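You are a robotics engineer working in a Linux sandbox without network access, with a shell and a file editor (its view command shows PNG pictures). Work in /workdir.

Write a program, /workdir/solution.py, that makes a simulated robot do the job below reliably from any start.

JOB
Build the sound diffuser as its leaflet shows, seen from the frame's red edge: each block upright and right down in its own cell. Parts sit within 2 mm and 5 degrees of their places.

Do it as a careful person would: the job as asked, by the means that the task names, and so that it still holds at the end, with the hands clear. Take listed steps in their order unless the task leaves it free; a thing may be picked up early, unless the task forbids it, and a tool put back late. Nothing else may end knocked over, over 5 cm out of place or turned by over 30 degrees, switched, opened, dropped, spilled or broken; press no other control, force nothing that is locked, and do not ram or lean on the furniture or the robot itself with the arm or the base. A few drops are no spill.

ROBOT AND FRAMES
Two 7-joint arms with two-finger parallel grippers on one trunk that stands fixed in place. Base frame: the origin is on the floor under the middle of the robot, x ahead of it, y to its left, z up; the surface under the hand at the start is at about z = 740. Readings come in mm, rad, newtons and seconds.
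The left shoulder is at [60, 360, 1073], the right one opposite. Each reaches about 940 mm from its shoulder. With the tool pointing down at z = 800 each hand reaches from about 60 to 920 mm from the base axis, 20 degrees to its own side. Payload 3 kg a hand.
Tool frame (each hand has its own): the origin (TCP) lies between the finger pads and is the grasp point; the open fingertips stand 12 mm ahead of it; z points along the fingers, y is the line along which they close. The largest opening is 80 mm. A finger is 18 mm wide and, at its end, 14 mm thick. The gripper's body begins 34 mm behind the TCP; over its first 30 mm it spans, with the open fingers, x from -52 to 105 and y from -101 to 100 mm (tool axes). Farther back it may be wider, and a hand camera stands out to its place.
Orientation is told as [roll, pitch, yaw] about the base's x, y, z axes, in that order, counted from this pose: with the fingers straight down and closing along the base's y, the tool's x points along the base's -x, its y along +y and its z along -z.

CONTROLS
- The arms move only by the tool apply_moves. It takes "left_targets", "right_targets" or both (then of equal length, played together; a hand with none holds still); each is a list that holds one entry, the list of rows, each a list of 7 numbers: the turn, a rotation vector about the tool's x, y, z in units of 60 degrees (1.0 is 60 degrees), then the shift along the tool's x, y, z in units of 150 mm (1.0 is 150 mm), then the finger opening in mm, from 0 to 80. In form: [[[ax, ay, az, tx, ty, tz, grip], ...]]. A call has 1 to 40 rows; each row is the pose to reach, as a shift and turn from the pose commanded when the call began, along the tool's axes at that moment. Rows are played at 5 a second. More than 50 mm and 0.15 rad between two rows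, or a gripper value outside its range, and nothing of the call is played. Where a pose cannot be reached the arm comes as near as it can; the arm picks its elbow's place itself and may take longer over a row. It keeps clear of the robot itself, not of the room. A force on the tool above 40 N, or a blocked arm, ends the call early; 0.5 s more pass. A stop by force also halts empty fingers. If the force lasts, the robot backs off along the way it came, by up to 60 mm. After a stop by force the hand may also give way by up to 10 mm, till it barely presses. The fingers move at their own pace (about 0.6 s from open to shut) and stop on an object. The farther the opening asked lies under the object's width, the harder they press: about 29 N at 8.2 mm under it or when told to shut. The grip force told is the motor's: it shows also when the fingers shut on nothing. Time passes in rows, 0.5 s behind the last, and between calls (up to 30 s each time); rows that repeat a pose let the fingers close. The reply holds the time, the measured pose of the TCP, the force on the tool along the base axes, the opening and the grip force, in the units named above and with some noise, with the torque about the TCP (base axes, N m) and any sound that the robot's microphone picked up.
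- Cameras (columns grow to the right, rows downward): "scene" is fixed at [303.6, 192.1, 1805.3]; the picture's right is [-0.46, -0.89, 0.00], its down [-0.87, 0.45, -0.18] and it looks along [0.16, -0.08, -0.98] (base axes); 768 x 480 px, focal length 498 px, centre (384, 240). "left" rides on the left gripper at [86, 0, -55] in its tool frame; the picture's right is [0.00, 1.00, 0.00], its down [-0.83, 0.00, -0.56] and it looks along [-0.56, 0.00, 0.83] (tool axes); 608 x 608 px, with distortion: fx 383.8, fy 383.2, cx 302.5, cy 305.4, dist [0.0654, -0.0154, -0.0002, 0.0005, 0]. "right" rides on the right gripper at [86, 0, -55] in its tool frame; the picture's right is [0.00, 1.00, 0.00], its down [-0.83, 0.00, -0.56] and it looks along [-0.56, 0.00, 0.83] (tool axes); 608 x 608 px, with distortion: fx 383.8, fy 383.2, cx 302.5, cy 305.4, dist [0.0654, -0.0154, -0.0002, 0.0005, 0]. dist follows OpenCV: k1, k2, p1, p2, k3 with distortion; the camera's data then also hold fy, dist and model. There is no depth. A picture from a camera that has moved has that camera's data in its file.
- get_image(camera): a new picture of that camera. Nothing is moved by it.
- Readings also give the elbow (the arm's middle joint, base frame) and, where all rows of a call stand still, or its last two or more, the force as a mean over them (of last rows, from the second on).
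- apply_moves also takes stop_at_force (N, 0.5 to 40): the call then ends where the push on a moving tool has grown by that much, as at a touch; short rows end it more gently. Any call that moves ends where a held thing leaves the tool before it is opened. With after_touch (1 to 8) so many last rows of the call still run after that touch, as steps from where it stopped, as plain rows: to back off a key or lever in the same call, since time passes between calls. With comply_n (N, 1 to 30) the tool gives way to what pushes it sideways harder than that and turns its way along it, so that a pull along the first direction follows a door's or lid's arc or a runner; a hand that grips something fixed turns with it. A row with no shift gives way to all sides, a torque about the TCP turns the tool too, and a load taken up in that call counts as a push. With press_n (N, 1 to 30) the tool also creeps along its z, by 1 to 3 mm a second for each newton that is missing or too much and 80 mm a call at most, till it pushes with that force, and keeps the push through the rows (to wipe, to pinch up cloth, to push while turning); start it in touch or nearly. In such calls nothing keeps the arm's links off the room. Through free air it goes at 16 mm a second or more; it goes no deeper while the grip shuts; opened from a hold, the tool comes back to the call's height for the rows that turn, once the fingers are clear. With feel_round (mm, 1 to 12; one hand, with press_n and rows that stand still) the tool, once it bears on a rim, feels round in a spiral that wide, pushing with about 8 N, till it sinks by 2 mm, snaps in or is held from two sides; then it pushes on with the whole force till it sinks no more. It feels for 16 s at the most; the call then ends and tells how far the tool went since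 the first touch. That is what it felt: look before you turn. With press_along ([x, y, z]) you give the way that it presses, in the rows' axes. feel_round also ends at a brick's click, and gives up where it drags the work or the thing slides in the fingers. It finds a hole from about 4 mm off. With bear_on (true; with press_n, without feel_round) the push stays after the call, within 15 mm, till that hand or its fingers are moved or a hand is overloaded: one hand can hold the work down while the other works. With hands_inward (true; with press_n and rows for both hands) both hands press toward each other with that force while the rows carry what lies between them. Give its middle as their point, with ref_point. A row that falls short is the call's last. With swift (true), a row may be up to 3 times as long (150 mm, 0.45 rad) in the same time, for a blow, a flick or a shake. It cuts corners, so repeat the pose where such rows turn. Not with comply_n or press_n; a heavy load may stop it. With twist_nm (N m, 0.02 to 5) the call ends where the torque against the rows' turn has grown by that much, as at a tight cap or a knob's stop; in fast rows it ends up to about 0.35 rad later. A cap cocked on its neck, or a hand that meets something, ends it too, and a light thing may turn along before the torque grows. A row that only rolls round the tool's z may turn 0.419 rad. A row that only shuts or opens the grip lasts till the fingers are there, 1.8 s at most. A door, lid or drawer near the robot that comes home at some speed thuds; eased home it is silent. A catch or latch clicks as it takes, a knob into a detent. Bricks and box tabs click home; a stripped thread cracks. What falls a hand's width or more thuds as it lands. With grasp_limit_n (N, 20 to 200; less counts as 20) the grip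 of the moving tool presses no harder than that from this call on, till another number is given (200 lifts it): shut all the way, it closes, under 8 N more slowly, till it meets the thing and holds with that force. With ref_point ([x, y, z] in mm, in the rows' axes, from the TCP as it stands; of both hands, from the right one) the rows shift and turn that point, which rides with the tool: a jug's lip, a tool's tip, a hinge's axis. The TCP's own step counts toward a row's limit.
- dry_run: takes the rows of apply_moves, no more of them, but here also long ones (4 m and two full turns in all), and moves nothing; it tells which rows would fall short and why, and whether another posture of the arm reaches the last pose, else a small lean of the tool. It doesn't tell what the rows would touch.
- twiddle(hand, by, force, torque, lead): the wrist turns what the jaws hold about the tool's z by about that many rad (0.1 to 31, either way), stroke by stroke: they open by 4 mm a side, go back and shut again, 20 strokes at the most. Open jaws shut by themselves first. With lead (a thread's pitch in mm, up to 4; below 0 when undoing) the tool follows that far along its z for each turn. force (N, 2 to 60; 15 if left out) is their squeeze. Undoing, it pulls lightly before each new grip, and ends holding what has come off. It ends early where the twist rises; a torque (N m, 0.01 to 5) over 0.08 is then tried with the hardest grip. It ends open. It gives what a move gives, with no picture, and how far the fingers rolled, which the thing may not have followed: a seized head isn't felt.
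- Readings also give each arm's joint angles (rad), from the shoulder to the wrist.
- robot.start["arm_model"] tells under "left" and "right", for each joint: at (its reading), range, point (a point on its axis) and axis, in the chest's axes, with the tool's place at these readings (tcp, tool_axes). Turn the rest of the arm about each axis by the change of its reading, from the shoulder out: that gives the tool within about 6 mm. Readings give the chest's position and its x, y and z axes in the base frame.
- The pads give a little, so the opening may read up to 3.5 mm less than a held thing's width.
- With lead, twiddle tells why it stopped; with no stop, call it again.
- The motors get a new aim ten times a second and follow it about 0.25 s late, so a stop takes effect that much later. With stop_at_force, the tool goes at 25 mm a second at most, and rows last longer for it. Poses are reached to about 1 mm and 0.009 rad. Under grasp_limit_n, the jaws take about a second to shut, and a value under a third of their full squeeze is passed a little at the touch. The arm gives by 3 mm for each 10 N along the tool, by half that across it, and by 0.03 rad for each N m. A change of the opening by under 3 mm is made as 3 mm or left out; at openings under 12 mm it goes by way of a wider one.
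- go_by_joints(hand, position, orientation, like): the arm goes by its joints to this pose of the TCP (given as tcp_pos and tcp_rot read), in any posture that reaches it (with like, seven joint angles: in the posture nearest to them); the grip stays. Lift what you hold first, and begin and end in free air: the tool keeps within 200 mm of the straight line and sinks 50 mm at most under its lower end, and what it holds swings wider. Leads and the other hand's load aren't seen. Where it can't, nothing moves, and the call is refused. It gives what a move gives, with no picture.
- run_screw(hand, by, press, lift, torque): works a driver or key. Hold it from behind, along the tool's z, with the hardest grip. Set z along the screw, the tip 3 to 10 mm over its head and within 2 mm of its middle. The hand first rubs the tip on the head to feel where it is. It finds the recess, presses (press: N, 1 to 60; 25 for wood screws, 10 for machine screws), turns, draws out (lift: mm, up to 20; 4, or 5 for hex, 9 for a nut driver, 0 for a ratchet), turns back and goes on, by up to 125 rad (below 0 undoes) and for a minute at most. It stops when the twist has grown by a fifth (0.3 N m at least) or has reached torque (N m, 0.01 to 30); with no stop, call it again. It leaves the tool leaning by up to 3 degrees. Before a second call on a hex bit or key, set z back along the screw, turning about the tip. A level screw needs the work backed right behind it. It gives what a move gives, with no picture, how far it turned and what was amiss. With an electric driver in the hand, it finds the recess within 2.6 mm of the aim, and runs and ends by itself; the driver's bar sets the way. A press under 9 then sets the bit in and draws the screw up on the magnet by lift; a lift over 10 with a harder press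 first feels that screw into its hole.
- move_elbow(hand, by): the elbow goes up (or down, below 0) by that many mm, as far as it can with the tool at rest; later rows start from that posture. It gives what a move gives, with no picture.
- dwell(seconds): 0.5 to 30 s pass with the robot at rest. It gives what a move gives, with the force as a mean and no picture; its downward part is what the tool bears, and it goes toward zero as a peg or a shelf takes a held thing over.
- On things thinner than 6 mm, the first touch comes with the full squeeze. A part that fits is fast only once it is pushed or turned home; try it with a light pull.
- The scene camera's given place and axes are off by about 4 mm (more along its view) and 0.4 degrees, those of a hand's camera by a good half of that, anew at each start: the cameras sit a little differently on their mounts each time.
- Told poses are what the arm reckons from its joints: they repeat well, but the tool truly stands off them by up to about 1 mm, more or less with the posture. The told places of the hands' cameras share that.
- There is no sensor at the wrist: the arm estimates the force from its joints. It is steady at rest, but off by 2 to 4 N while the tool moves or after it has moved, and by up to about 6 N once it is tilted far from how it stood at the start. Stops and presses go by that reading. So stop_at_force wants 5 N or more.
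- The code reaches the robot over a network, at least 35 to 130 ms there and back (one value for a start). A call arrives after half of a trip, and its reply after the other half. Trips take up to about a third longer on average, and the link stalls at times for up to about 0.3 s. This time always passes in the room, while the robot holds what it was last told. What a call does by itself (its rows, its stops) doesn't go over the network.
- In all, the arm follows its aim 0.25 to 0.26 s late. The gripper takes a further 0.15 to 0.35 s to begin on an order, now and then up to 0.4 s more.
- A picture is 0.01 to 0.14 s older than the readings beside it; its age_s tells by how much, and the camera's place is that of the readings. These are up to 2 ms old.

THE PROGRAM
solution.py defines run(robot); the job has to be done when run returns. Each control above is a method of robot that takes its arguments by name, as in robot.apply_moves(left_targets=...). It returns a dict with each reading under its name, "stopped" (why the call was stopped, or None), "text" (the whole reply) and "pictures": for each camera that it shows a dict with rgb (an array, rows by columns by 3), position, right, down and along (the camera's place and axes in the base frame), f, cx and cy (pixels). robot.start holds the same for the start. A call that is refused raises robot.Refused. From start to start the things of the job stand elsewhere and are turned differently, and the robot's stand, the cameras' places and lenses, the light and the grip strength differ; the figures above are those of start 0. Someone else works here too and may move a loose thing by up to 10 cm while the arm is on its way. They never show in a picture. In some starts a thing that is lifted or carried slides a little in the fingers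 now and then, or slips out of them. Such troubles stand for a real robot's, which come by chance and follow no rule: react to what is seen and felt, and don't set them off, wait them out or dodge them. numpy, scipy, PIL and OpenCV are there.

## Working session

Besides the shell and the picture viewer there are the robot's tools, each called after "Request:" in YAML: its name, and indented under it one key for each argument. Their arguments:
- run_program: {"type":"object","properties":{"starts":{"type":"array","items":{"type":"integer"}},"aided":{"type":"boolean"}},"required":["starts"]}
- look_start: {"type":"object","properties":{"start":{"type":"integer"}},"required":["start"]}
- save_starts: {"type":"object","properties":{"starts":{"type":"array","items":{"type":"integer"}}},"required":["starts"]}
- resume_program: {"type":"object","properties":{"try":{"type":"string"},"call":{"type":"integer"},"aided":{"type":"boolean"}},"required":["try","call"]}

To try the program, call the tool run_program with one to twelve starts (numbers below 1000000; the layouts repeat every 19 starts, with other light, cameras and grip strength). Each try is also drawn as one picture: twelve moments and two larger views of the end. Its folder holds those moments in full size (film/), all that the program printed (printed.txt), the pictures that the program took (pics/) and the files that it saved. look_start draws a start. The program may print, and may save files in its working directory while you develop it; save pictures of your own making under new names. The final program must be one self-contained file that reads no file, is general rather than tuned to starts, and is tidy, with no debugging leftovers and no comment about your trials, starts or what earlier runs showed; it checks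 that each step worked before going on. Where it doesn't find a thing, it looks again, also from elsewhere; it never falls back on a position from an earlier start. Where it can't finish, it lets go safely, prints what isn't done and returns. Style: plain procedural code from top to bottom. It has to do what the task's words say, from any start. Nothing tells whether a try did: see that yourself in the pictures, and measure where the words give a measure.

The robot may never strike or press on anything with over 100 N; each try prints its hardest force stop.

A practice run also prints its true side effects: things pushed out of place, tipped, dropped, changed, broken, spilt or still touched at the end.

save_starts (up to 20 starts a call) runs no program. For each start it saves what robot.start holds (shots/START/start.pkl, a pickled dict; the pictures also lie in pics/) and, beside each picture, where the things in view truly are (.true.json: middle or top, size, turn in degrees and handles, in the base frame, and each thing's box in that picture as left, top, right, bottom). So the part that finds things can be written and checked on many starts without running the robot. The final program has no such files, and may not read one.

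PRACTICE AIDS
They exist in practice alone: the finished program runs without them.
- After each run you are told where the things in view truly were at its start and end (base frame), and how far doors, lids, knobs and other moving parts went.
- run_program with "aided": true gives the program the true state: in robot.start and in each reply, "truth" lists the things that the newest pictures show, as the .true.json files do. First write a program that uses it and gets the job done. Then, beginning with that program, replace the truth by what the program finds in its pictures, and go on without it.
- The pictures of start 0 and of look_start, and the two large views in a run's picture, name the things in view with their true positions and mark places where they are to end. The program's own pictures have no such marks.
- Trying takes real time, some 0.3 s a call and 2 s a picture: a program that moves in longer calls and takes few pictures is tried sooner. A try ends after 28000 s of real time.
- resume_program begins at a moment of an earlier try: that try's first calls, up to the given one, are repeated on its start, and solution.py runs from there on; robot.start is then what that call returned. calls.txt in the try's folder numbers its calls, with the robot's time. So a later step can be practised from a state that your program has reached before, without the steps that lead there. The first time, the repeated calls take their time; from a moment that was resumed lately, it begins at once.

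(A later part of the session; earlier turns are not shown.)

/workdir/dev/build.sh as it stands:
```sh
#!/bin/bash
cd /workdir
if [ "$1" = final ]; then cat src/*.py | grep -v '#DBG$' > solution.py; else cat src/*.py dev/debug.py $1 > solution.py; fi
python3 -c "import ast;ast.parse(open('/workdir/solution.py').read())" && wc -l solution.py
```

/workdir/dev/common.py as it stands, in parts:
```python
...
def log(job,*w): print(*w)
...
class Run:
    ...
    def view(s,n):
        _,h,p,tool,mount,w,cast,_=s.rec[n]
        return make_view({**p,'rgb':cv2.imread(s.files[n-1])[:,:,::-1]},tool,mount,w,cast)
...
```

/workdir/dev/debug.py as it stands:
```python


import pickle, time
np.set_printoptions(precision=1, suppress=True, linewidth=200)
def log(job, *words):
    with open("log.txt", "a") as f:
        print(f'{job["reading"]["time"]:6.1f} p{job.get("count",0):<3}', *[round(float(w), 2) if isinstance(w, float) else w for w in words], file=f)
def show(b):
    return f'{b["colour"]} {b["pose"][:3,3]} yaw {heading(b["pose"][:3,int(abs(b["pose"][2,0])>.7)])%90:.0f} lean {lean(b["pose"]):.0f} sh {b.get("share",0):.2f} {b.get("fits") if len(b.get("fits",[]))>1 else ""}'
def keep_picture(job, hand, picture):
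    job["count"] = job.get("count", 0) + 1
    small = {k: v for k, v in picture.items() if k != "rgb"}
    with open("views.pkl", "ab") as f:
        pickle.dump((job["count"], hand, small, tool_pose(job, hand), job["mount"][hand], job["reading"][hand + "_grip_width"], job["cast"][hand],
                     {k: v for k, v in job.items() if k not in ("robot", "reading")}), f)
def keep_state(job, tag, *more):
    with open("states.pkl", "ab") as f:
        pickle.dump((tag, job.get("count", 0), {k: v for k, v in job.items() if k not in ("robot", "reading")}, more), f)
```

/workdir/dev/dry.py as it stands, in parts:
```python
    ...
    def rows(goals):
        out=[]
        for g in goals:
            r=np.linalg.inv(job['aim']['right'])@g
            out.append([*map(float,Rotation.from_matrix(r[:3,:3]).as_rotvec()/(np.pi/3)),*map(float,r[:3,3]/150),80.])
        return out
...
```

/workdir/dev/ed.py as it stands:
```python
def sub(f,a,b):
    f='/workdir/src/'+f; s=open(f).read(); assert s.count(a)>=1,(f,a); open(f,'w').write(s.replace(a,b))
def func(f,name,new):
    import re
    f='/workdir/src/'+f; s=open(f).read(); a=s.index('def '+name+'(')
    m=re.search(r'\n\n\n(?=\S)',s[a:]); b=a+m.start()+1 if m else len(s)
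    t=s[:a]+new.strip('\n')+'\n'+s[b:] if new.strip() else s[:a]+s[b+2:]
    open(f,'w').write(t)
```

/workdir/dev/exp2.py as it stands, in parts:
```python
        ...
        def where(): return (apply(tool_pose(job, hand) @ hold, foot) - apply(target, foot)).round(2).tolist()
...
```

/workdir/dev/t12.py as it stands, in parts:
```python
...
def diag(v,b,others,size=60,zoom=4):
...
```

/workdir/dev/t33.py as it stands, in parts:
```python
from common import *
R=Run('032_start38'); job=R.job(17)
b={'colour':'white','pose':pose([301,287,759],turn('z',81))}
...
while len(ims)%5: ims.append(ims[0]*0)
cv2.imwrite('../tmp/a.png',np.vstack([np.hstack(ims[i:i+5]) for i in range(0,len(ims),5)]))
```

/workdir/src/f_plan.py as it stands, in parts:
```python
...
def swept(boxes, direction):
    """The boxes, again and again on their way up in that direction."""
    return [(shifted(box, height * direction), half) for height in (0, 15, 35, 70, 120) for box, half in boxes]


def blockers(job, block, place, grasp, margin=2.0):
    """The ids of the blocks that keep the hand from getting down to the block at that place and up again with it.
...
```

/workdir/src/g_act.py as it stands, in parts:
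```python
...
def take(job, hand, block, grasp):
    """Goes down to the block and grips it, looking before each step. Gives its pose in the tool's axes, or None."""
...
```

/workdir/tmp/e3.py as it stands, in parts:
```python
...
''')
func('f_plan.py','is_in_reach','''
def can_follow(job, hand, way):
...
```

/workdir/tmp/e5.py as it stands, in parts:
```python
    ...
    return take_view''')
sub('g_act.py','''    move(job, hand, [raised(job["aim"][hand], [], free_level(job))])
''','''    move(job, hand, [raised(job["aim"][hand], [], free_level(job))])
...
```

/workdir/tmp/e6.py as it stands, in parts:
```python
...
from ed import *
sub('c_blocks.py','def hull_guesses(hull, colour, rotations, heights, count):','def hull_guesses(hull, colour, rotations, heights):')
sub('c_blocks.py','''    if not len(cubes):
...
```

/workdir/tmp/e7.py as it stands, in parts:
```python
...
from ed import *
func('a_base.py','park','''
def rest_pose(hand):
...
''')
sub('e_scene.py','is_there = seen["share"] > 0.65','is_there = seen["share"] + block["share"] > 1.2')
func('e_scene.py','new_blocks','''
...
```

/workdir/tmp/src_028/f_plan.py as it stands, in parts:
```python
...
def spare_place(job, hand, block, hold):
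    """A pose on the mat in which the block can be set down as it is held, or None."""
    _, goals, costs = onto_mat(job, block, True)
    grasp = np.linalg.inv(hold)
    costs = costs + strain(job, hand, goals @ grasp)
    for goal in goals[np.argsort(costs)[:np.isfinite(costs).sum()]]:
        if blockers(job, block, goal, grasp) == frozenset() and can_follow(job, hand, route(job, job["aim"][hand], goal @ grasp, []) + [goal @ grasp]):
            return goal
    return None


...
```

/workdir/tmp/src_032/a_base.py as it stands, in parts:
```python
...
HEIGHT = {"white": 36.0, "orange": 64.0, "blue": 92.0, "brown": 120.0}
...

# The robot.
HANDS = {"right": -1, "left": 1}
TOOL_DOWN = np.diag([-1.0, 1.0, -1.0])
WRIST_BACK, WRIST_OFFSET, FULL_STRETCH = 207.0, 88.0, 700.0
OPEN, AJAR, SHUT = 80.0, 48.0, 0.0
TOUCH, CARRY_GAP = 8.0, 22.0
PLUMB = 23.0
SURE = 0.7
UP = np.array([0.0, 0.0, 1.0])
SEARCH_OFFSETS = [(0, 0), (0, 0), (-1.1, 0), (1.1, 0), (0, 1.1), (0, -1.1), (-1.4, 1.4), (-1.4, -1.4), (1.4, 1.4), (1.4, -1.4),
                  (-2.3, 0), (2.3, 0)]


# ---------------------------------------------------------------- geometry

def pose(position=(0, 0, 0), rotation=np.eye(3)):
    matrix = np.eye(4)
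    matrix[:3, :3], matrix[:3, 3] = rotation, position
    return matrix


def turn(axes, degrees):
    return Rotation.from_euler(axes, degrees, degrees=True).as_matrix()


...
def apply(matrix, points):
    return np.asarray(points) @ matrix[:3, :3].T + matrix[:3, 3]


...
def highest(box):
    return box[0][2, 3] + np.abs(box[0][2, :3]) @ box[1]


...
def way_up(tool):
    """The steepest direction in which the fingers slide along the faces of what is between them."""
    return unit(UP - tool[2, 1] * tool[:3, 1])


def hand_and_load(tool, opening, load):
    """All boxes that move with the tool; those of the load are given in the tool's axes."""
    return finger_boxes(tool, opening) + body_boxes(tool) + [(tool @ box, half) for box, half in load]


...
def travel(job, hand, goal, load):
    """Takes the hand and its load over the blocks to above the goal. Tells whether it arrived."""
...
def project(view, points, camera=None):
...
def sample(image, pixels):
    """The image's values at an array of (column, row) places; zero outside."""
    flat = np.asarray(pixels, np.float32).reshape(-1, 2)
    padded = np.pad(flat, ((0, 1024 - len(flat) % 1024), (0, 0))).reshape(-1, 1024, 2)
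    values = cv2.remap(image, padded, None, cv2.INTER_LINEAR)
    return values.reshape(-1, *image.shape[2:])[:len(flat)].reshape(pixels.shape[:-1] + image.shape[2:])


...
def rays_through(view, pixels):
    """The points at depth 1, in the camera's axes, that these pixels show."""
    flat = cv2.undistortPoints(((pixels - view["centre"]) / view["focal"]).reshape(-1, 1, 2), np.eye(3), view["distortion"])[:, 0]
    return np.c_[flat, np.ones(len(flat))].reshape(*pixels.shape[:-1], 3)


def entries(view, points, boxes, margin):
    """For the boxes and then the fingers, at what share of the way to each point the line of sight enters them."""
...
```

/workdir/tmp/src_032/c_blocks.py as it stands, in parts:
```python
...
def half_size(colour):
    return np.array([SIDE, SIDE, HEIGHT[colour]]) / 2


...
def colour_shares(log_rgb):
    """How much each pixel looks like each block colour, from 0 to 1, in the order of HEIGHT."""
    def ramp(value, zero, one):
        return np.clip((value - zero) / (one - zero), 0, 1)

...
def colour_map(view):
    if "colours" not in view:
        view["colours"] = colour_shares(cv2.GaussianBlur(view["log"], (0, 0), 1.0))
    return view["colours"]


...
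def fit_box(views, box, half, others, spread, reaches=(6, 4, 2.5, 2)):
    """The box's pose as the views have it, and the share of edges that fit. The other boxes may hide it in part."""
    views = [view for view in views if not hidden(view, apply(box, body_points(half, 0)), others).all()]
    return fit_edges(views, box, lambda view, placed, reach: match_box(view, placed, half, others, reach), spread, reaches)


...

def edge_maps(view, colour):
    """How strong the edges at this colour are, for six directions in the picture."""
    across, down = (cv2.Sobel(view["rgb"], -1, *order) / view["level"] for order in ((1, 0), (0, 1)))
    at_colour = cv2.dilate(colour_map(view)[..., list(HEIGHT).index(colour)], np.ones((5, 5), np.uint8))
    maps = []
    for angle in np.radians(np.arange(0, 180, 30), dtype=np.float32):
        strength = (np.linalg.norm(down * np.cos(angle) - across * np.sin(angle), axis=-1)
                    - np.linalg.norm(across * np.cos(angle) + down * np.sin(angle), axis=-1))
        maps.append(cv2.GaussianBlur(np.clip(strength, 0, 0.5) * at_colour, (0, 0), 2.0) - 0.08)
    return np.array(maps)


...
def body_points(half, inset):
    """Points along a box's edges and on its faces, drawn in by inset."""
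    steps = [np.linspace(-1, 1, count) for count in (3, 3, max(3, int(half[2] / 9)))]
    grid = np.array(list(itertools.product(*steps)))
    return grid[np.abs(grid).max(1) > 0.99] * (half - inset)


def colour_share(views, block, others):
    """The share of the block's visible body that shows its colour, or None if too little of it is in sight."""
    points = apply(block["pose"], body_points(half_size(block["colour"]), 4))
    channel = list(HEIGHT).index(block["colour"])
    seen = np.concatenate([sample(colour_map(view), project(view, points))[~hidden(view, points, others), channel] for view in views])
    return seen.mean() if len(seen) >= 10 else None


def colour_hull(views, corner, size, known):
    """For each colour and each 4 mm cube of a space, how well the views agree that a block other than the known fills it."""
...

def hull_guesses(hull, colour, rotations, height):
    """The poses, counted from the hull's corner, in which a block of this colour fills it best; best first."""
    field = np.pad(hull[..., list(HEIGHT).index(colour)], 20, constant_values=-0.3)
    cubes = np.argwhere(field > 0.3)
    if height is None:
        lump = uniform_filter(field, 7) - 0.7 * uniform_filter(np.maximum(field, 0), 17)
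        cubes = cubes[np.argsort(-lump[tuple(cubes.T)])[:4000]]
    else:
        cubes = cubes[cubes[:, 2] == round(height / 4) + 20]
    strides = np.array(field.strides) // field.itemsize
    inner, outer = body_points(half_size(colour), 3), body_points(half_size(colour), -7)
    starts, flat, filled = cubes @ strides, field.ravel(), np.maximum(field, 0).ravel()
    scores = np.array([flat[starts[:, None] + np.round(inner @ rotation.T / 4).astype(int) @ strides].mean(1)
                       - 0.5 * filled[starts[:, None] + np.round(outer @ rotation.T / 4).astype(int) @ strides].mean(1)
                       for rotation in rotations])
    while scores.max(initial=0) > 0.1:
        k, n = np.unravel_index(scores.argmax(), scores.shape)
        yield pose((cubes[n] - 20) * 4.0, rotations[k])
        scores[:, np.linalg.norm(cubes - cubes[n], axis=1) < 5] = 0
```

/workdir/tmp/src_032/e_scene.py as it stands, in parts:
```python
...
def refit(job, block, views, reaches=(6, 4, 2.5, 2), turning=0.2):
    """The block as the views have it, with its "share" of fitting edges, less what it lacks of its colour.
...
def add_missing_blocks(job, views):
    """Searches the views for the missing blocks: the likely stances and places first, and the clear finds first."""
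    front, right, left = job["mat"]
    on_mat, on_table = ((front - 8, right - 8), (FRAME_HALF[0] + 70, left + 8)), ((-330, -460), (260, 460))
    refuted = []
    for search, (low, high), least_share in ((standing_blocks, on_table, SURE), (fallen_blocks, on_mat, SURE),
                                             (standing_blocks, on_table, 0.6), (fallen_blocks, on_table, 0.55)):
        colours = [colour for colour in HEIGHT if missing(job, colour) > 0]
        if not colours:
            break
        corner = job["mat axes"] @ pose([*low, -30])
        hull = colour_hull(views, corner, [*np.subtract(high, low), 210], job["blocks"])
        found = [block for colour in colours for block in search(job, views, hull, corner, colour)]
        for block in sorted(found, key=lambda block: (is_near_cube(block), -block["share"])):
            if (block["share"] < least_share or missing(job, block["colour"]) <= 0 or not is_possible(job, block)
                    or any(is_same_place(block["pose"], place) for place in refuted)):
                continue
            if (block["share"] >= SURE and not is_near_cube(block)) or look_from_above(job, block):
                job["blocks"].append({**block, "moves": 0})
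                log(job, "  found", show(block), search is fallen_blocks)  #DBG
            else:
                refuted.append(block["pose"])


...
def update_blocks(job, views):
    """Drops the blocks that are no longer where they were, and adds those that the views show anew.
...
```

View /workdir/tmp/a.png

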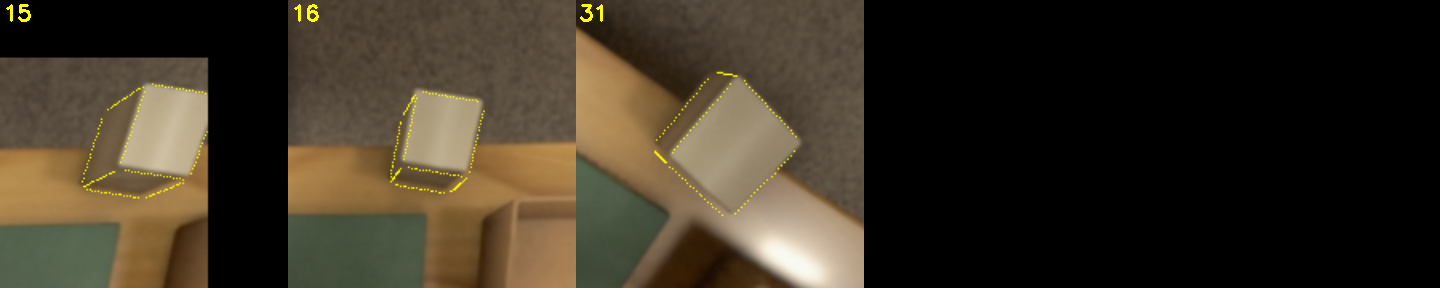

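```bash
cd /workdir/dev && cat > t34.py <<'E'
from common import *
R=Run('032_start38'); T=np.array([301,287,759])
for tag,n,job,more in [s for s in R.states if s[0]=='survey'][1:4]:
    ns=[k for k in sorted(R.rec) if k<=n]; V=[R.view(k) for k in ns[-more[0]-(1 if more[0]>6 else 0)-(2 if more[0]>14 else 0):]]
    low,high=(-330,-460),(260,460); corner=job['frame']@pose([*low,-30])
    hull=colour_hull(V,corner,[*np.subtract(high,low),210],job['blocks'])
    i=np.round(apply(np.linalg.inv(corner),T)/4).astype(int); print(n,len(V),'hull',hull[i[0]-3:i[0]+4,i[1]-3:i[1]+4,1:8,0].mean())
    stances=[turn("z", yaw) for yaw in np.arange(0, 90, 7.5)]
    G=list(itertools.islice(hull_guesses(hull,'white',stances,highest(job['ground'][0])+18-corner[2,3]),60)); print([ (k,round(np.linalg.norm((corner@g)[:3,3]-T))) for k,g in enumerate(G) if np.linalg.norm((corner@g)[:3,3]-T)<30],len(G),[ (corner@g)[:2,3].round().tolist() for g in G[:4]])
    b=refit(job,{'colour':'white','pose':pose(T,turn('z',81)@turn('x',90))},V); print(show(b), colour_share(V,b,[]))
for n in (15,16,31):
    v=R.view(n); l=sample(v['log'],project(v,(T+[[0,0,19],[-50,0,-19]]))); print(l[:,0]-l[:,1],l[:,2]-l[:,1],l.max(1),colour_shares(l)[:,0])
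E
OMP_NUM_THREADS=1 python3 t34.py; grep white ../runs/018_start0/log.txt | head -8 | cut -c1-110
```

```text
28 6 hull 0.9831821
[(2, 17), (16, 23)] 60 [[799.0, -351.0], [799.0, -387.0], [284.0, 286.0], [803.0, -99.0]]
white [299.37 286.3  759.14] yaw 81 lean 90 sh 0.80  0.94509584
37 15 hull 0.98593044
[(23, 23), (30, 13)] 60 [[803.0, -351.0], [803.0, -431.0], [276.0, 406.0], [256.0, 366.0]]
white [299.57 286.29 759.14] yaw 81 lean 90 sh 0.81  0.93872696
47 25 hull 0.9756206
[(28, 18), (47, 19)] 60 [[252.0, 406.0], [759.0, -471.0], [803.0, -351.0], [272.0, 406.0]]
white [299.48 286.3  759.13] yaw 81 lean 90 sh 0.81  0.9385447
[0.12 0.  ] [-0.21  0.  ] [5.35 0.  ] [1. 0.]
[0.13 0.2 ] [-0.23 -0.24] [5.26 4.36] [1. 1.]
[0.13 0.19] [-0.24 -0.23] [5.11 4.38] [1. 1.]
  65.5 p18    above white [391.9  38.  768.6] yaw 67 lean 0 sh 1.00  [ 0.3 -0.4  0. ]
  65.5 p18    found white [391.9  38.  768.6] yaw 67 lean 0 sh 0.85  False
  73.0 p19    above white [ 385.6 -227.1  768.6] yaw 0 lean 0 sh 1.00  [-0.  -0.1  0. ]
  73.0 p19    found white [ 385.6 -227.1  768.6] yaw 0 lean 0 sh 0.82  False
  74.8 p20    above white [ 366.  -119.3  768.6] yaw 5 lean 0 sh 1.00  [ 0.2 -0.3  0. ]
  74.8 p20    found white [ 366.  -119.3  768.6] yaw 5 lean 0 sh 0.78  False
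  88.5 p21    above white [299.3 287.1 759.6] yaw 81 lean 90 sh 1.00  [-0.3 -0.5  1. ]
  88.5 p21    found white [299.3 287.1 759.6] yaw 81 lean 90 sh 0.69  True
```

```bash
cd /workdir/dev && cat > t35.py <<'E'
# offline regression of the search on stored surveys; reference = what the run had after that survey (or truth for initial surveys)
from common import *
import common,re,copy
common.log=lambda *a:None
EXTRA={'032_start38':[301,287,759]}
def states(names):
    for name in names:
        R=Run(name); L=open(R.dir+'/log.txt').read().split('\n'); S=[s for s in R.states if s[0]=='survey']
        ends=[int(l.split()[1][1:]) for l in L if len(l.split())>2 and l.split()[2]=='survey']
        for i,(tag,n,job,more) in enumerate(S):
            if more[0]>9 or len(job['blocks'])==18 or i>=len(ends): continue
            j=i
            while j+1<len(ends) and S[j+1][3][0]>9: j+=1
            after=[k for k in sorted(R.rec) if k>ends[j]]
            if not after: continue
            ref=[b['pose'][:3,3] for b in R.job(after[0])['blocks']]
            if name in EXTRA: ref=[r for r in ref if r[0]<750]+[np.array(EXTRA[name],float)]
            yield name,n,copy.deepcopy(job),[R.view(k) for k in sorted(R.rec) if k<=n][-more[0]:] if 0 else [R.view(k) for k in [k for k in sorted(R.rec) if k<=n][-more[0]:]],np.array(ref)
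tot=[0,0,0,0]; T=time.time()
for name,n,job,V,ref in states(sys.argv[1:]):
    job.setdefault('mat axes',job['frame']); false=[]
    def lfa(job,b):
        ok=np.linalg.norm(ref-b['pose'][:3,3],axis=1).min()<8
        if not ok: false.append(b['pose'][:3,3].round().tolist())
        return ok
    common.look_from_above=lfa
    update_blocks(job,V)
    P=np.array([b['pose'][:3,3] for b in job['blocks']]); miss=[r.round().tolist() for r in ref if np.linalg.norm(P-r,axis=1).min()>8]; wrong=[p.round().tolist() for p in P if np.linalg.norm(ref-p,axis=1).min()>8]
    tot=np.add(tot,[1,len(miss),len(wrong),len(false)])
    if miss or wrong: print(name,n,'miss',miss,'wrong',wrong,'false',len(false),flush=True)
print('states, missed, wrong, false looks',tot,'%.0fs'%(time.time()-T))
E
cat > reg.sh <<'E'
#!/bin/bash
cd /workdir/dev; export OMP_NUM_THREADS=1 OPENBLAS_NUM_THREADS=1
python3 t35.py 032_start{28..38} 027_start{1,4,7} 031_start{20,21,22} > ../tmp/p1.txt 2>&1 & python3 t35.py 031_start{23..27} 027_start{8,9} 030_start6 018_start{0,7,13,14,15} > ../tmp/p2.txt 2>&1; wait
cat ../tmp/p1.txt ../tmp/p2.txt | cut -c1-170
E
chmod +x reg.sh; time ./reg.sh
```

```text
Still running in the background as job /tmp/bash_jobs.1000/4a30d80f0626 (pid 6934).
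```

```bash
cd /workdir/dev && cat /tmp/bash_jobs.1000/4a30d80f0626/stdout; tail -4 /tmp/bash_jobs.1000/4a30d80f0626/stderr; python3 - <<'E'
from ed import *
func('c_blocks.py','colour_hull','''
def colour_hull(views, corner, size, known, leaflet):
    """For each 4 mm cube of a space, how well the views agree that an unknown block of each colour fills it.

    A last channel tells how well they agree that an edge runs through it.
    """
    grid = np.float32(apply(corner, 4.0 * np.moveaxis(np.indices(np.int32(size) // 4), 0, -1)))
    total, count = np.zeros((2, *grid.shape[:3], 5), np.float32)
    colours = [block["colour"] for block in known] + ["white"] + [None] * 6
    own_colours = np.float32([[own == colour for colour in HEIGHT] for own in colours])
    for view in views:
        camera, shares = view["camera"].astype(np.float32), colour_map(view)[::2, ::2]
        rays = rays_through(view, 2.0 * np.indices(shares.shape[:2])[::-1].transpose(1, 2, 0))
        depths = entries(view, apply(camera, rays), [*map(box_of, known), leaflet], 3.0)
        explained = shares * own_colours[depths.argmin(0)] * (depths.min(0) < 1e6)[..., None]
        against = 1 - np.minimum((shares - explained).sum(-1, keepdims=True), 1) - explained
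        edges = np.clip(2.5 * cv2.dilate(np.linalg.norm(np.dstack(slopes(view)), axis=-1), None)[::2, ::2] - 1.25, -0.5, 0.5)
        votes = np.dstack([shares - explained - 1.5 * against, edges])
        weights = np.dstack([(0.3 + 0.7 * np.maximum(shares, against)) * (1 - explained), np.ones_like(edges)])
        pixels = project(view, grid, camera) / 2
        in_front = (grid - camera[:3, 3]) @ camera[:3, 2] < sample(cv2.erode(np.float32(depths.min(0)), None), pixels)
        total += sample(votes, pixels) * in_front[..., None]
        count += sample(weights, pixels) * in_front[..., None]
    return total / np.maximum(count, 2.0)
''')
func('c_blocks.py','hull_guesses','''
def hull_guesses(hull, colour, rotations, height):
    """The poses, counted from the hull's corner, in which a block of this colour fills it best; best first."""
    field, edges = (np.pad(hull[..., channel], 20, constant_values=-0.3) for channel in (list(HEIGHT).index(colour), -1))
    cubes, half = np.argwhere(field > 0.3), half_size(colour)
    if height is None:
        lump = uniform_filter(field, 7) - 0.7 * uniform_filter(np.maximum(field, 0), 17) + uniform_filter(edges, 11)
        cubes = cubes[np.argsort(-lump[tuple(cubes.T)])[:4000]]
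    else:
        cubes = cubes[cubes[:, 2] == round(height / 4) + 20]
    strides, surface = np.array(field.strides) // field.itemsize, body_points(half, 0)
    rim = surface[np.isclose(np.abs(surface), half).sum(1) > 1]
    terms = (field, body_points(half, 3)), (-0.5 * np.maximum(field, 0), body_points(half, -7)), (edges, rim)
    scores = np.array([sum(values.take((cubes @ strides)[:, None] + np.round(points @ rotation.T / 4).astype(int) @ strides).mean(1)
                           for values, points in terms) for rotation in rotations])
    while scores.max(initial=0) > 0.1:
        k, n = np.unravel_index(scores.argmax(), scores.shape)
        yield pose((cubes[n] - 20) * 4.0, rotations[k])
        scores[:, np.linalg.norm(cubes - cubes[n], axis=1) < 5] = 0
''')
sub('c_blocks.py','''def edge_maps(view, colour):''','''def slopes(view):
    """How much the picture changes to the right and downward, in parts of its level."""
    return [cv2.Sobel(view["rgb"], -1, *order) / view["level"] for order in ((1, 0), (0, 1))]


def edge_maps(view, colour):''')
sub('c_blocks.py','''    across, down = (cv2.Sobel(view["rgb"], -1, *order) / view["level"] for order in ((1, 0), (0, 1)))
''','''    across, down = slopes(view)
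''')
sub('e_scene.py','''210], job["blocks"])''','''210], job["blocks"], job["fixtures"][0])''')
E
sed -i "s/210\],job\['blocks'\])/210],job['blocks'],job['fixtures'][0])/" t34.py; OMP_NUM_THREADS=1 python3 t34.py | head -9
```

```text
032_start38 17 miss [[301.0, 287.0, 759.0]] wrong [] false 1
032_start38 28 miss [[301.0, 287.0, 759.0]] wrong [] false 1
032_start38 54 miss [[301.0, 287.0, 759.0]] wrong [] false 1
027_start4 137 miss [[538.0, -426.0, 789.0], [539.0, -506.0, 783.0]] wrong [] false 0
states, missed, wrong, false looks [58  5  0  4] 586s
030_start6 41 miss [[516.0, -5.0, 770.0]] wrong [] false 0
018_start0 17 miss [[299.0, 287.0, 760.0]] wrong [] false 0
states, missed, wrong, false looks [50  2  0  0] 464s

real	9m46.081s
user	17m2.013s
sys	0m15.481s
28 6 hull 0.9831821
[(0, 9), (8, 26), (17, 25), (59, 19)] 60 [[292.0, 285.0], [276.0, 230.0], [276.0, 198.0], [272.0, 250.0]]
white [299.37 286.3  759.14] yaw 81 lean 90 sh 0.80  0.94509584
37 15 hull 0.98593044
[(13, 9), (21, 26), (23, 29), (39, 19)] 60 [[276.0, 406.0], [276.0, 386.0], [260.0, 258.0], [272.0, 226.0]]
white [299.57 286.29 759.14] yaw 81 lean 90 sh 0.81  0.93872696
47 25 hull 0.9756206
[(8, 6), (15, 29), (34, 22)] 60 [[276.0, 406.0], [256.0, 402.0], [256.0, 310.0], [268.0, 386.0]]
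white [299.48 286.3  759.13] yaw 81 lean 90 sh 0.81  0.9385447
```

```bash
cd /workdir/dev && cat > t36.py <<'E'
from common import *
R=Run('032_start38'); T=np.array([301,287,759]); rows=[]
for tag,n,job,more in [s for s in R.states if s[0]=='survey'][1:3]:
    ns=[k for k in sorted(R.rec) if k<=n]; V=[R.view(k) for k in ns[-more[0]-(1 if more[0]>6 else 0):]]
    low,high=(-330,-460),(260,460); corner=job['frame']@pose([*low,-30])
    hull=colour_hull(V,corner,[*np.subtract(high,low),210],job['blocks'],job['fixtures'][0])
    rows.append(np.hstack([np.clip(hull[:60,:,k,c]*g+o,0,1) for k,c,g,o in ((4,0,1,0),(9,4,1,.5))]))
v=R.view(16); e=np.clip(2.5 * cv2.dilate(np.linalg.norm(np.dstack(slopes(v)), axis=-1), None) - .75, 0, 1)
top=cv2.resize(np.vstack(rows),None,fx=2.6,fy=2.6,interpolation=0)
bot=cv2.resize(np.hstack([e,v['rgb'][...,1]/255])[:300],(top.shape[1],295))
cv2.imwrite('../tmp/a.png',255*np.vstack([top,bot]))
E
OMP_NUM_THREADS=1 python3 t36.py
```

```text
[ WARN:0@4.922] global loadsave.cpp:1063 imwrite_ Unsupported depth image for selected encoder is fallbacked to CV_8U.
```

View /workdir/tmp/a.png

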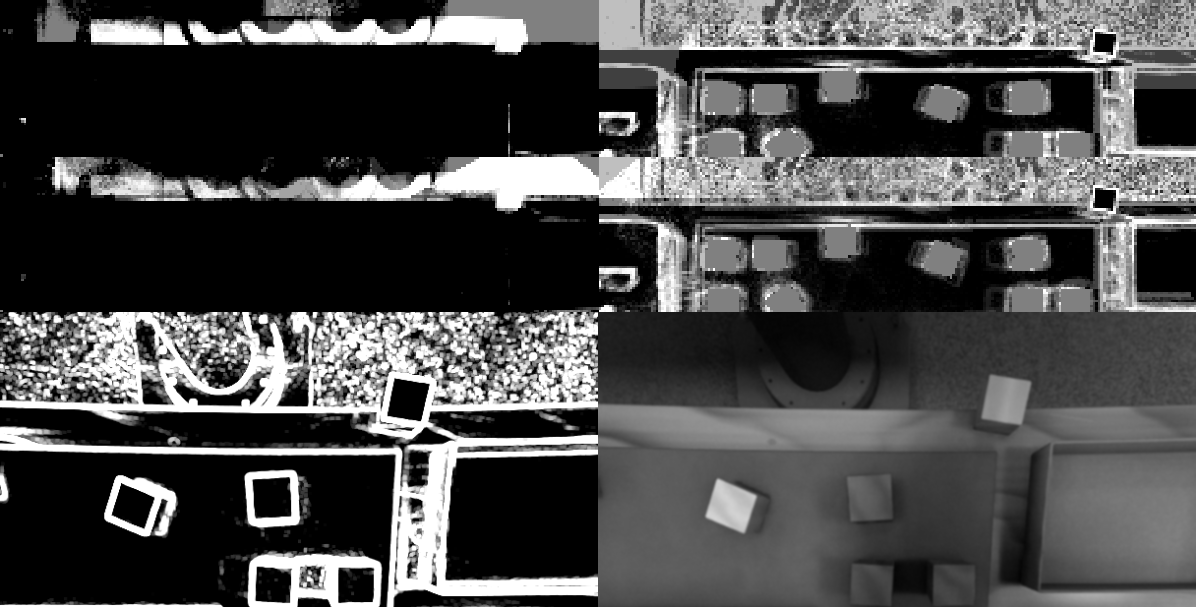

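```bash
cd /workdir/dev && python3 - <<'E'
from ed import *
sub('c_blocks.py','''        edges = np.clip(2.5 * cv2.dilate(np.linalg.norm(np.dstack(slopes(view)), axis=-1), None)[::2, ::2] - 1.25, -0.5, 0.5)
''','''        slope = np.linalg.norm(cv2.GaussianBlur(np.dstack(slopes(view)), (0, 0), 2.0)[::2, ::2], axis=-1)
        edges = np.clip(2.5 * slope - 1, -0.5, 0.5)
''')
sub('c_blocks.py','''    terms = (field, body_points(half, 3)), (-0.5 * np.maximum(field, 0), body_points(half, -7)), (edges, rim)
''','''    terms = ((field, body_points(half, 3)), (-0.5 * np.maximum(field, 0), body_points(half, -7)),
             (edges, rim), (-0.5 * edges, body_points(half, 12)))
''')
sub('c_blocks.py',''' + uniform_filter(edges, 11)''',''' + uniform_filter(edges, 11) - uniform_filter(edges, 5)''')
E
sed -i "s/e=np.clip(2.5.*/e=np.clip(2.5*np.linalg.norm(cv2.GaussianBlur(np.dstack(slopes(v)), (0, 0), 2.0), axis=-1)-.5,0,1)/" t36.py; export OMP_NUM_THREADS=1; python3 t36.py 2>/dev/null &  python3 t34.py | head -9; wait
```

```text
28 6 hull 0.9831821
[(0, 8), (6, 28), (12, 19)] 60 [[296.0, 293.0], [276.0, 222.0], [276.0, 198.0], [276.0, 254.0]]
white [299.37 286.3  759.14] yaw 81 lean 90 sh 0.80  0.94509584
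37 15 hull 0.98593044
[(0, 3), (6, 23), (48, 20)] 60 [[300.0, 289.0], [276.0, 406.0], [276.0, 386.0], [276.0, 366.0]]
white [299.57 286.29 759.14] yaw 81 lean 90 sh 0.81  0.93872696
47 25 hull 0.9756206
[(0, 6), (17, 26), (22, 25), (48, 24)] 60 [[296.0, 289.0], [276.0, 406.0], [276.0, 386.0], [252.0, 410.0]]
white [299.48 286.3  759.13] yaw 81 lean 90 sh 0.81  0.9385447
```

View /workdir/tmp/a.png

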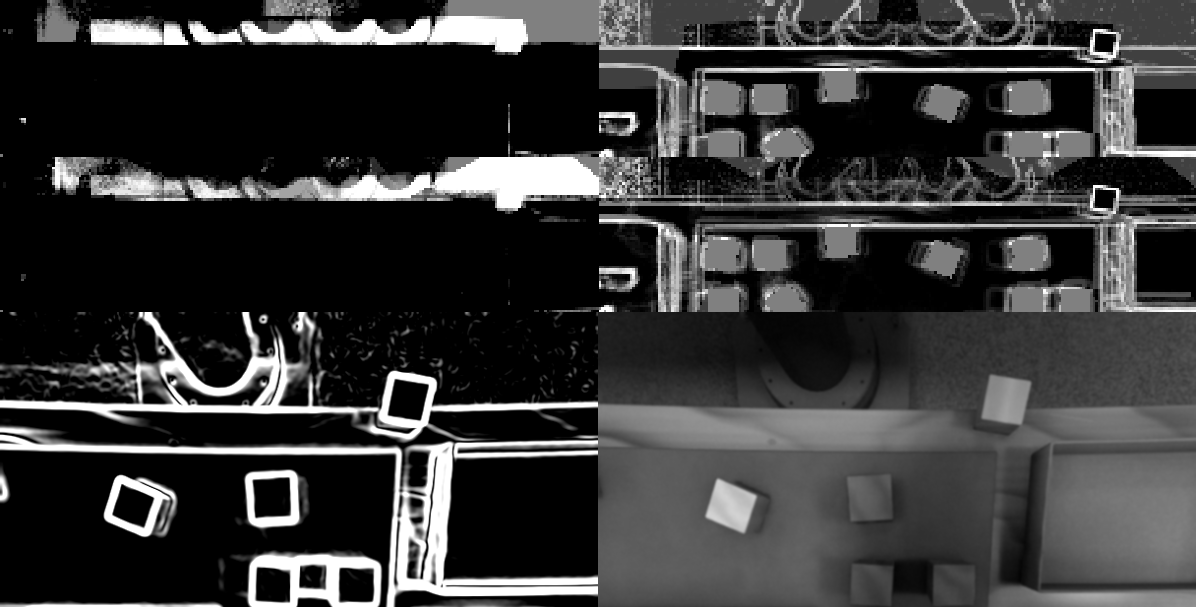

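```bash
cd /workdir/dev && ./reg.sh
```

```text
027_start4 137 miss [[538.0, -426.0, 789.0], [539.0, -506.0, 783.0]] wrong [] false 0
states, missed, wrong, false looks [58  2  0  1] 482s
030_start6 41 miss [[516.0, -5.0, 770.0]] wrong [] false 0
states, missed, wrong, false looks [50  1  0  0] 354s
```

```bash
cd /workdir && cp -r src tmp/src_033 && dev/build.sh final && python3 - <<'E'
import ast,re,collections
s=open('/workdir/solution.py').read(); t=ast.parse(s)
names=collections.Counter(n.id for n in ast.walk(t) if isinstance(n,ast.Name) and isinstance(n.ctx,ast.Load))
for n in t.body:
    if isinstance(n,ast.FunctionDef) and not names[n.name]: print('unused func',n.name)
    if isinstance(n,ast.Assign):
        for x in ast.walk(n.targets[0]):
            if isinstance(x,ast.Name) and not names[x.id]: print('unused const',x.id)
for f in t.body:
    if isinstance(f,ast.FunctionDef):
        ld={n.id for n in ast.walk(f) if isinstance(n,ast.Name) and isinstance(n.ctx,ast.Load)}
        st={n.id for n in ast.walk(f) if isinstance(n,ast.Name) and isinstance(n.ctx,ast.Store)}|{a.arg for a in f.args.args}
        if st-ld-{'_'}: print(f.name,st-ld-{'_'})
L=s.split('\n'); print([sum(len(l)>k for l in L) for k in (120,130,140,150)])
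print(re.findall(r'.*\b(?:log\(job|keep_|show\(|DBG).*',s))
E
which black ruff pyflakes yapf autopep8 2>/dev/null; grep -n "" solution.py | awk 'length>136' | cut -c1-175
```

```text
1517 solution.py
unused func run
[56, 21, 7, 1]
['def onto_mat(job, block, may_lie=False, keep_clear=()):', '    if keep_clear:', '        is_clear = gaps_to(keep_clear, [(pose(spot + half[2] * UP, job["frame"][:3, :3]), half) for spot in spots]) > 8', 'def first_wishes(job, wishes, stay, keep_clear=(), depth=3):', '        space = [*keep_clear, *(box for tool in (block["pose"] @ grasp, goal @ grasp) for box in swept(hand_and_load(tool, AJAR, load), way_up(tool)))]']
531:    return np.stack([ramp(ruddy, -0.18, -0.1) * ramp(ruddy, 0.16, 0.1) * ramp(warm, 0.75, 0.6) * ramp(blue, -0.03, -0.1) * ramp(light, 3.5, 3.9),
619:    edges = [np.roll(np.eye(3), -axis, 0) * [[1], [first], [second]] for axis in range(3) for first in (-1, 1) for second in (-1, 1)]
620:    own = np.array([[(share * along + a + b) * (half - 0.5), along, a, b] for along, a, b in edges for share in (-0.7, -0.25, 0.25, 0.7)])
651:    seen = np.concatenate([sample(colour_map(view), project(view, points))[~hidden(view, points, others), channel] for view in views])
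686:        lump = uniform_filter(field, 7) - 0.7 * uniform_filter(np.maximum(field, 0), 17) + uniform_filter(edges, 11) - uniform_filter(edges, 5)
808:    logs = np.array([np.where(hidden(view, points, [])[..., None], np.nan, sample(view["log"], project(view, points))) for view in views])
949:    return sorted((refit(job, {"colour": colour, "pose": matrix}, views, (3, 2)) for matrix in poses), key=lambda block: -block["share"])
958:            matrix, _ = fit_box(views, corner @ guess, half_size(colour), hiding_boxes(job, None), [5, 5, 0.5, 0.01, 0.01, 0.2], (8, 6, 4, 2.5))
970:    guesses = [guess for block in itertools.islice(borne, missing(job, colour) + 3) for guess in snap_to_edges(views, block, others)]
1220:    stances = [stance for stance in job["frame"][:3, :3] @ Rotation.create_group("O").as_matrix() if may_lie or abs(stance[2, 2]) > 0.5]
1221:    goals = [(pose(spots[k] + (np.abs(stance[2]) @ half) * UP, stance), 5 + costs[k] + (abs(stance[2, 2]) < 0.5) * (40 + 5 * abs(stance[0, 2])))
1252:        space = [*keep_clear, *(box for tool in (block["pose"] @ grasp, goal @ grasp) for box in swept(hand_and_load(tool, AJAR, load), way_up(tool)))]
1370:    matrix, share = fit_box([view], view["tool"] @ hold, half, others, np.r_[np.where(lengthwise, 0.05, 1), np.where(across, 0.01, 0.005)])
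1373:        other, other_share = fit_box([view], guess, half, others, np.r_[np.where(across, 0.5, 5), np.where(across, 0.1, 0.01)], (10, 6, 4, 2.5, 2))
1418:    if blockers(job, block, goal, np.linalg.inv(hold), -2.0) != frozenset() or not travel(job, hand, goal @ np.linalg.inv(hold), [(hold, half)]):
```

```bash
cd /workdir/dev && cat > /tmp/e2.py <<'E'
import sys; sys.path.insert(0,'/workdir/dev')
from ed import *
sub('g_act.py','''    if blockers(job, block, goal, np.linalg.inv(hold), -2.0) != frozenset() or not travel(job, hand, goal @ np.linalg.inv(hold), [(hold, half)]):
''','''    grasp = np.linalg.inv(hold)
    if blockers(job, block, goal, grasp, -2.0) != frozenset() or not travel(job, hand, goal @ grasp, [(hold, half)]):
''')
sub('g_act.py','''    matrix, share = fit_box([view], view["tool"] @ hold, half, others, np.r_[np.where(lengthwise, 0.05, 1), np.where(across, 0.01, 0.005)])
''','''    firm = np.r_[np.where(lengthwise, 0.05, 1), np.where(across, 0.01, 0.005)]
    loose = np.r_[np.where(across, 0.5, 5), np.where(across, 0.1, 0.01)]
    matrix, share = fit_box([view], view["tool"] @ hold, half, others, firm)
''')
sub('g_act.py','''np.r_[np.where(across, 0.5, 5), np.where(across, 0.1, 0.01)], (10,''','''loose, (10,''')
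sub('f_plan.py','''        space = [*keep_clear, *(box for tool in (block["pose"] @ grasp, goal @ grasp) for box in swept(hand_and_load(tool, AJAR, load), way_up(tool)))]
''','''        space = list(keep_clear)
        for tool in (block["pose"] @ grasp, goal @ grasp):
            space += swept(hand_and_load(tool, AJAR, load), way_up(tool))
''')
sub('f_plan.py','''    stances = [stance for stance in job["frame"][:3, :3] @ Rotation.create_group("O").as_matrix() if may_lie or abs(stance[2, 2]) > 0.5]
    goals = [(pose(spots[k] + (np.abs(stance[2]) @ half) * UP, stance), 5 + costs[k] + (abs(stance[2, 2]) < 0.5) * (40 + 5 * abs(stance[0, 2])))
             for k in np.argsort(costs)[:20] for stance in stances]
''','''    goals = []
    for k, stance in itertools.product(np.argsort(costs)[:20], job["frame"][:3, :3] @ QUARTER_TURNS):
        is_lying = abs(stance[2, 2]) < 0.5
        if may_lie or not is_lying:
            goal = pose(spots[k] + (np.abs(stance[2]) @ half) * UP, stance)
            goals.append((goal, 5 + costs[k] + is_lying * (40 + 5 * abs(stance[0, 2]))))
''')
sub('f_plan.py','''Rotation.create_group("O").as_matrix() if''','''QUARTER_TURNS if''')
sub('a_base.py','''UP = np.array([0.0, 0.0, 1.0])
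''','''UP = np.array([0.0, 0.0, 1.0])
QUARTER_TURNS = Rotation.create_group("O").as_matrix()
''')
sub('c_blocks.py','''        lump = uniform_filter(field, 7) - 0.7 * uniform_filter(np.maximum(field, 0), 17) + uniform_filter(edges, 11) - uniform_filter(edges, 5)
''','''        lump = (uniform_filter(field, 7) - 0.7 * uniform_filter(np.maximum(field, 0), 17)
                + uniform_filter(edges, 11) - uniform_filter(edges, 5))
''')
sub('c_blocks.py','''    return np.stack([ramp(ruddy, -0.18, -0.1) * ramp(ruddy, 0.16, 0.1) * ramp(warm, 0.75, 0.6) * ramp(blue, -0.03, -0.1) * ramp(light, 3.5, 3.9),
                     reddish * ramp(warm, 0.9, 1.1),
                     ramp(blue - red, -0.2, -0.07) * ramp(blue, -0.2, -0.1) * ramp(red, -0.55, -0.4),
                     reddish * ramp(warm, 1.25, 1.1) * ramp(warm, 0.4, 0.5) * ramp(light, 5.45, 5.25)], -1).astype(np.float32)
''','''    neutral = ramp(ruddy, -0.18, -0.1) * ramp(ruddy, 0.16, 0.1)
    shares = [neutral * ramp(warm, 0.75, 0.6) * ramp(blue, -0.03, -0.1) * ramp(light, 3.5, 3.9),
              reddish * ramp(warm, 0.9, 1.1),
              ramp(blue - red, -0.2, -0.07) * ramp(blue, -0.2, -0.1) * ramp(red, -0.55, -0.4),
              reddish * ramp(warm, 1.25, 1.1) * ramp(warm, 0.4, 0.5) * ramp(light, 5.45, 5.25)]
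    return np.stack(shares, -1).astype(np.float32)
''')
sub('a_base.py','''# The robot.
HANDS = {"right": -1, "left": 1}
TOOL_DOWN = np.diag([-1.0, 1.0, -1.0])
WRIST_BACK, WRIST_OFFSET, FULL_STRETCH = 207.0, 88.0, 700.0
OPEN, AJAR, SHUT = 80.0, 48.0, 0.0
TOUCH, CARRY_GAP = 8.0, 22.0
PLUMB = 23.0
SURE = 0.7
UP = np.array([0.0, 0.0, 1.0])
QUARTER_TURNS = Rotation.create_group("O").as_matrix()
SEARCH_OFFSETS = [(0, 0), (0, 0), (-1.1, 0), (1.1, 0), (0, 1.1), (0, -1.1), (-1.4, 1.4), (-1.4, -1.4), (1.4, 1.4), (1.4, -1.4),
                  (-2.3, 0), (2.3, 0)]
''','''# The robot.
HANDS = {"right": -1, "left": 1}
TOOL_DOWN = np.diag([-1.0, 1.0, -1.0])
WRIST_BACK, WRIST_OFFSET, FULL_STRETCH = 207.0, 88.0, 700.0
OPEN, AJAR, SHUT = 80.0, 48.0, 0.0
PLUMB = 23.0  # the tool's pitch, in degrees, for a view straight down past the fingers

# The way of working.
TOUCH = 8.0  # the force, in N, at which a careful move stops
CARRY_GAP = 22.0  # kept free around the hand and its load on the way
SURE = 0.7  # the share of fitting edges from which a block counts as found
SEARCH_OFFSETS = [(0, 0), (0, 0), (-1.1, 0), (1.1, 0), (0, 1.1), (0, -1.1),  # tried in turn over a cell
                  (-1.4, 1.4), (-1.4, -1.4), (1.4, 1.4), (1.4, -1.4), (-2.3, 0), (2.3, 0)]

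UP = np.array([0.0, 0.0, 1.0])
QUARTER_TURNS = Rotation.create_group("O").as_matrix()
''')
E
python3 /tmp/e2.py; cat > wrap.py <<'E'
import glob,tokenize,io,ast
W=120
for f in sorted(glob.glob('/workdir/src/*.py')):
    orig=open(f).read(); s=orig; skip=set()
    while True:
        L=s.split('\n'); todo=[i for i,l in enumerate(L) if len(l)>W and not l.endswith('#DBG') and l not in skip]
        if not todo: break
        i=todo[0]; stack=[]; C=[]; prev=None
        for t in tokenize.generate_tokens(io.StringIO(s).readline):
            if t.start[0]>i+1: break
            if t.start[0]==i+1 and stack and prev and prev.end[0]==i+1 and t.type not in (tokenize.NL,tokenize.NEWLINE):
                pr=0 if t.string=='for' else 0.5 if prev.string==',' else 1 if t.string in('if','and','or','else') else 2 if t.string in '+-&|' and L[i][t.end[1]]==' ' else None
                ind=stack[-1]+1
                if pr is not None and prev.end[1]<=W and ind+len(L[i])-t.start[1]<=W and len(L[i])-t.start[1]>8: C.append((len(stack)*3+pr,-t.start[1],prev.end[1],t.start[1],ind))
            if t.type==tokenize.OP and t.string in '([{': stack.append(t.start[1])
            if t.type==tokenize.OP and t.string in ')]}': stack.pop()
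            prev=t
        if not C or min(C)[0]>7.5: skip.add(L[i]); print(f[-10:],L[i]); continue
        _,_,a,b,ind=min(C); L[i:i+1]=[L[i][:a],' '*ind+L[i][b:]]; s='\n'.join(L)
    assert ast.dump(ast.parse(s))==ast.dump(ast.parse(orig)); open(f,'w').write(s)
E
python3 wrap.py
```

```text
/a_base.py     """Takes an empty hand whose arm is at the end of a joint to its resting place, in the posture that it began with."""
/a_base.py     """The tool's pose for a view of the target from that far away. At the pitch PLUMB the view is from straight above."""
_blocks.py             sides[axis] += np.median(((pixels[edge] - model) * normals[edge]).sum(1) / ((wider - model) * normals[edge]).sum(1))
_blocks.py     scores = np.array([sum(values.take((cubes @ strides)[:, None] + np.round(points @ rotation.T / 4).astype(int) @ strides).mean(1)
leaflet.py     """Finds the leaflet's plan as a coloured or dark quadrangle on paper. Gives its colours, the eye and the corners' rays."""
e_scene.py     """Looks straight down on a block to confirm it, and to see which way up a near cube is. Tells whether it is there."""
e_scene.py     """Forgets a built-in block whose cell doesn't show its colour, and corrects one that is clearly seen to stand askew."""
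/f_plan.py     Each is given as (hand, block, grasp, goal), with the blocks that bar it; a barred way only if no fewer bar an easier one.
```

```bash
cd /workdir && ls && wc -l src/*.py && awk 'length > 120 {print FILENAME": "FNR": "length}' src/*.py && cat dev/build.sh
```

```text
dev
pics
runs
shots
solution.py
src
start0
tmp
  430 src/a_base.py
   95 src/b_frame.py
  203 src/c_blocks.py
   56 src/d_leaflet.py
  350 src/e_scene.py
  222 src/f_plan.py
  198 src/g_act.py
   49 src/h_run.py
 1603 total
src/a_base.py: 230: 150
src/a_base.py: 248: 150
src/a_base.py: 256: 121
src/a_base.py: 315: 122
src/c_blocks.py: 88: 128
src/c_blocks.py: 198: 132
src/d_leaflet.py: 27: 127
src/e_scene.py: 174: 122
src/e_scene.py: 277: 186
src/e_scene.py: 288: 124
src/f_plan.py: 85: 126
src/g_act.py: 58: 151
src/g_act.py: 98: 199
src/h_run.py: 20: 340
#!/bin/bash
cd /workdir
if [ "$1" = final ]; then cat src/*.py | grep -v '#DBG$' > solution.py; else cat src/*.py dev/debug.py $1 > solution.py; fi
python3 -c "import ast;ast.parse(open('/workdir/solution.py').read())" && wc -l solution.py
```

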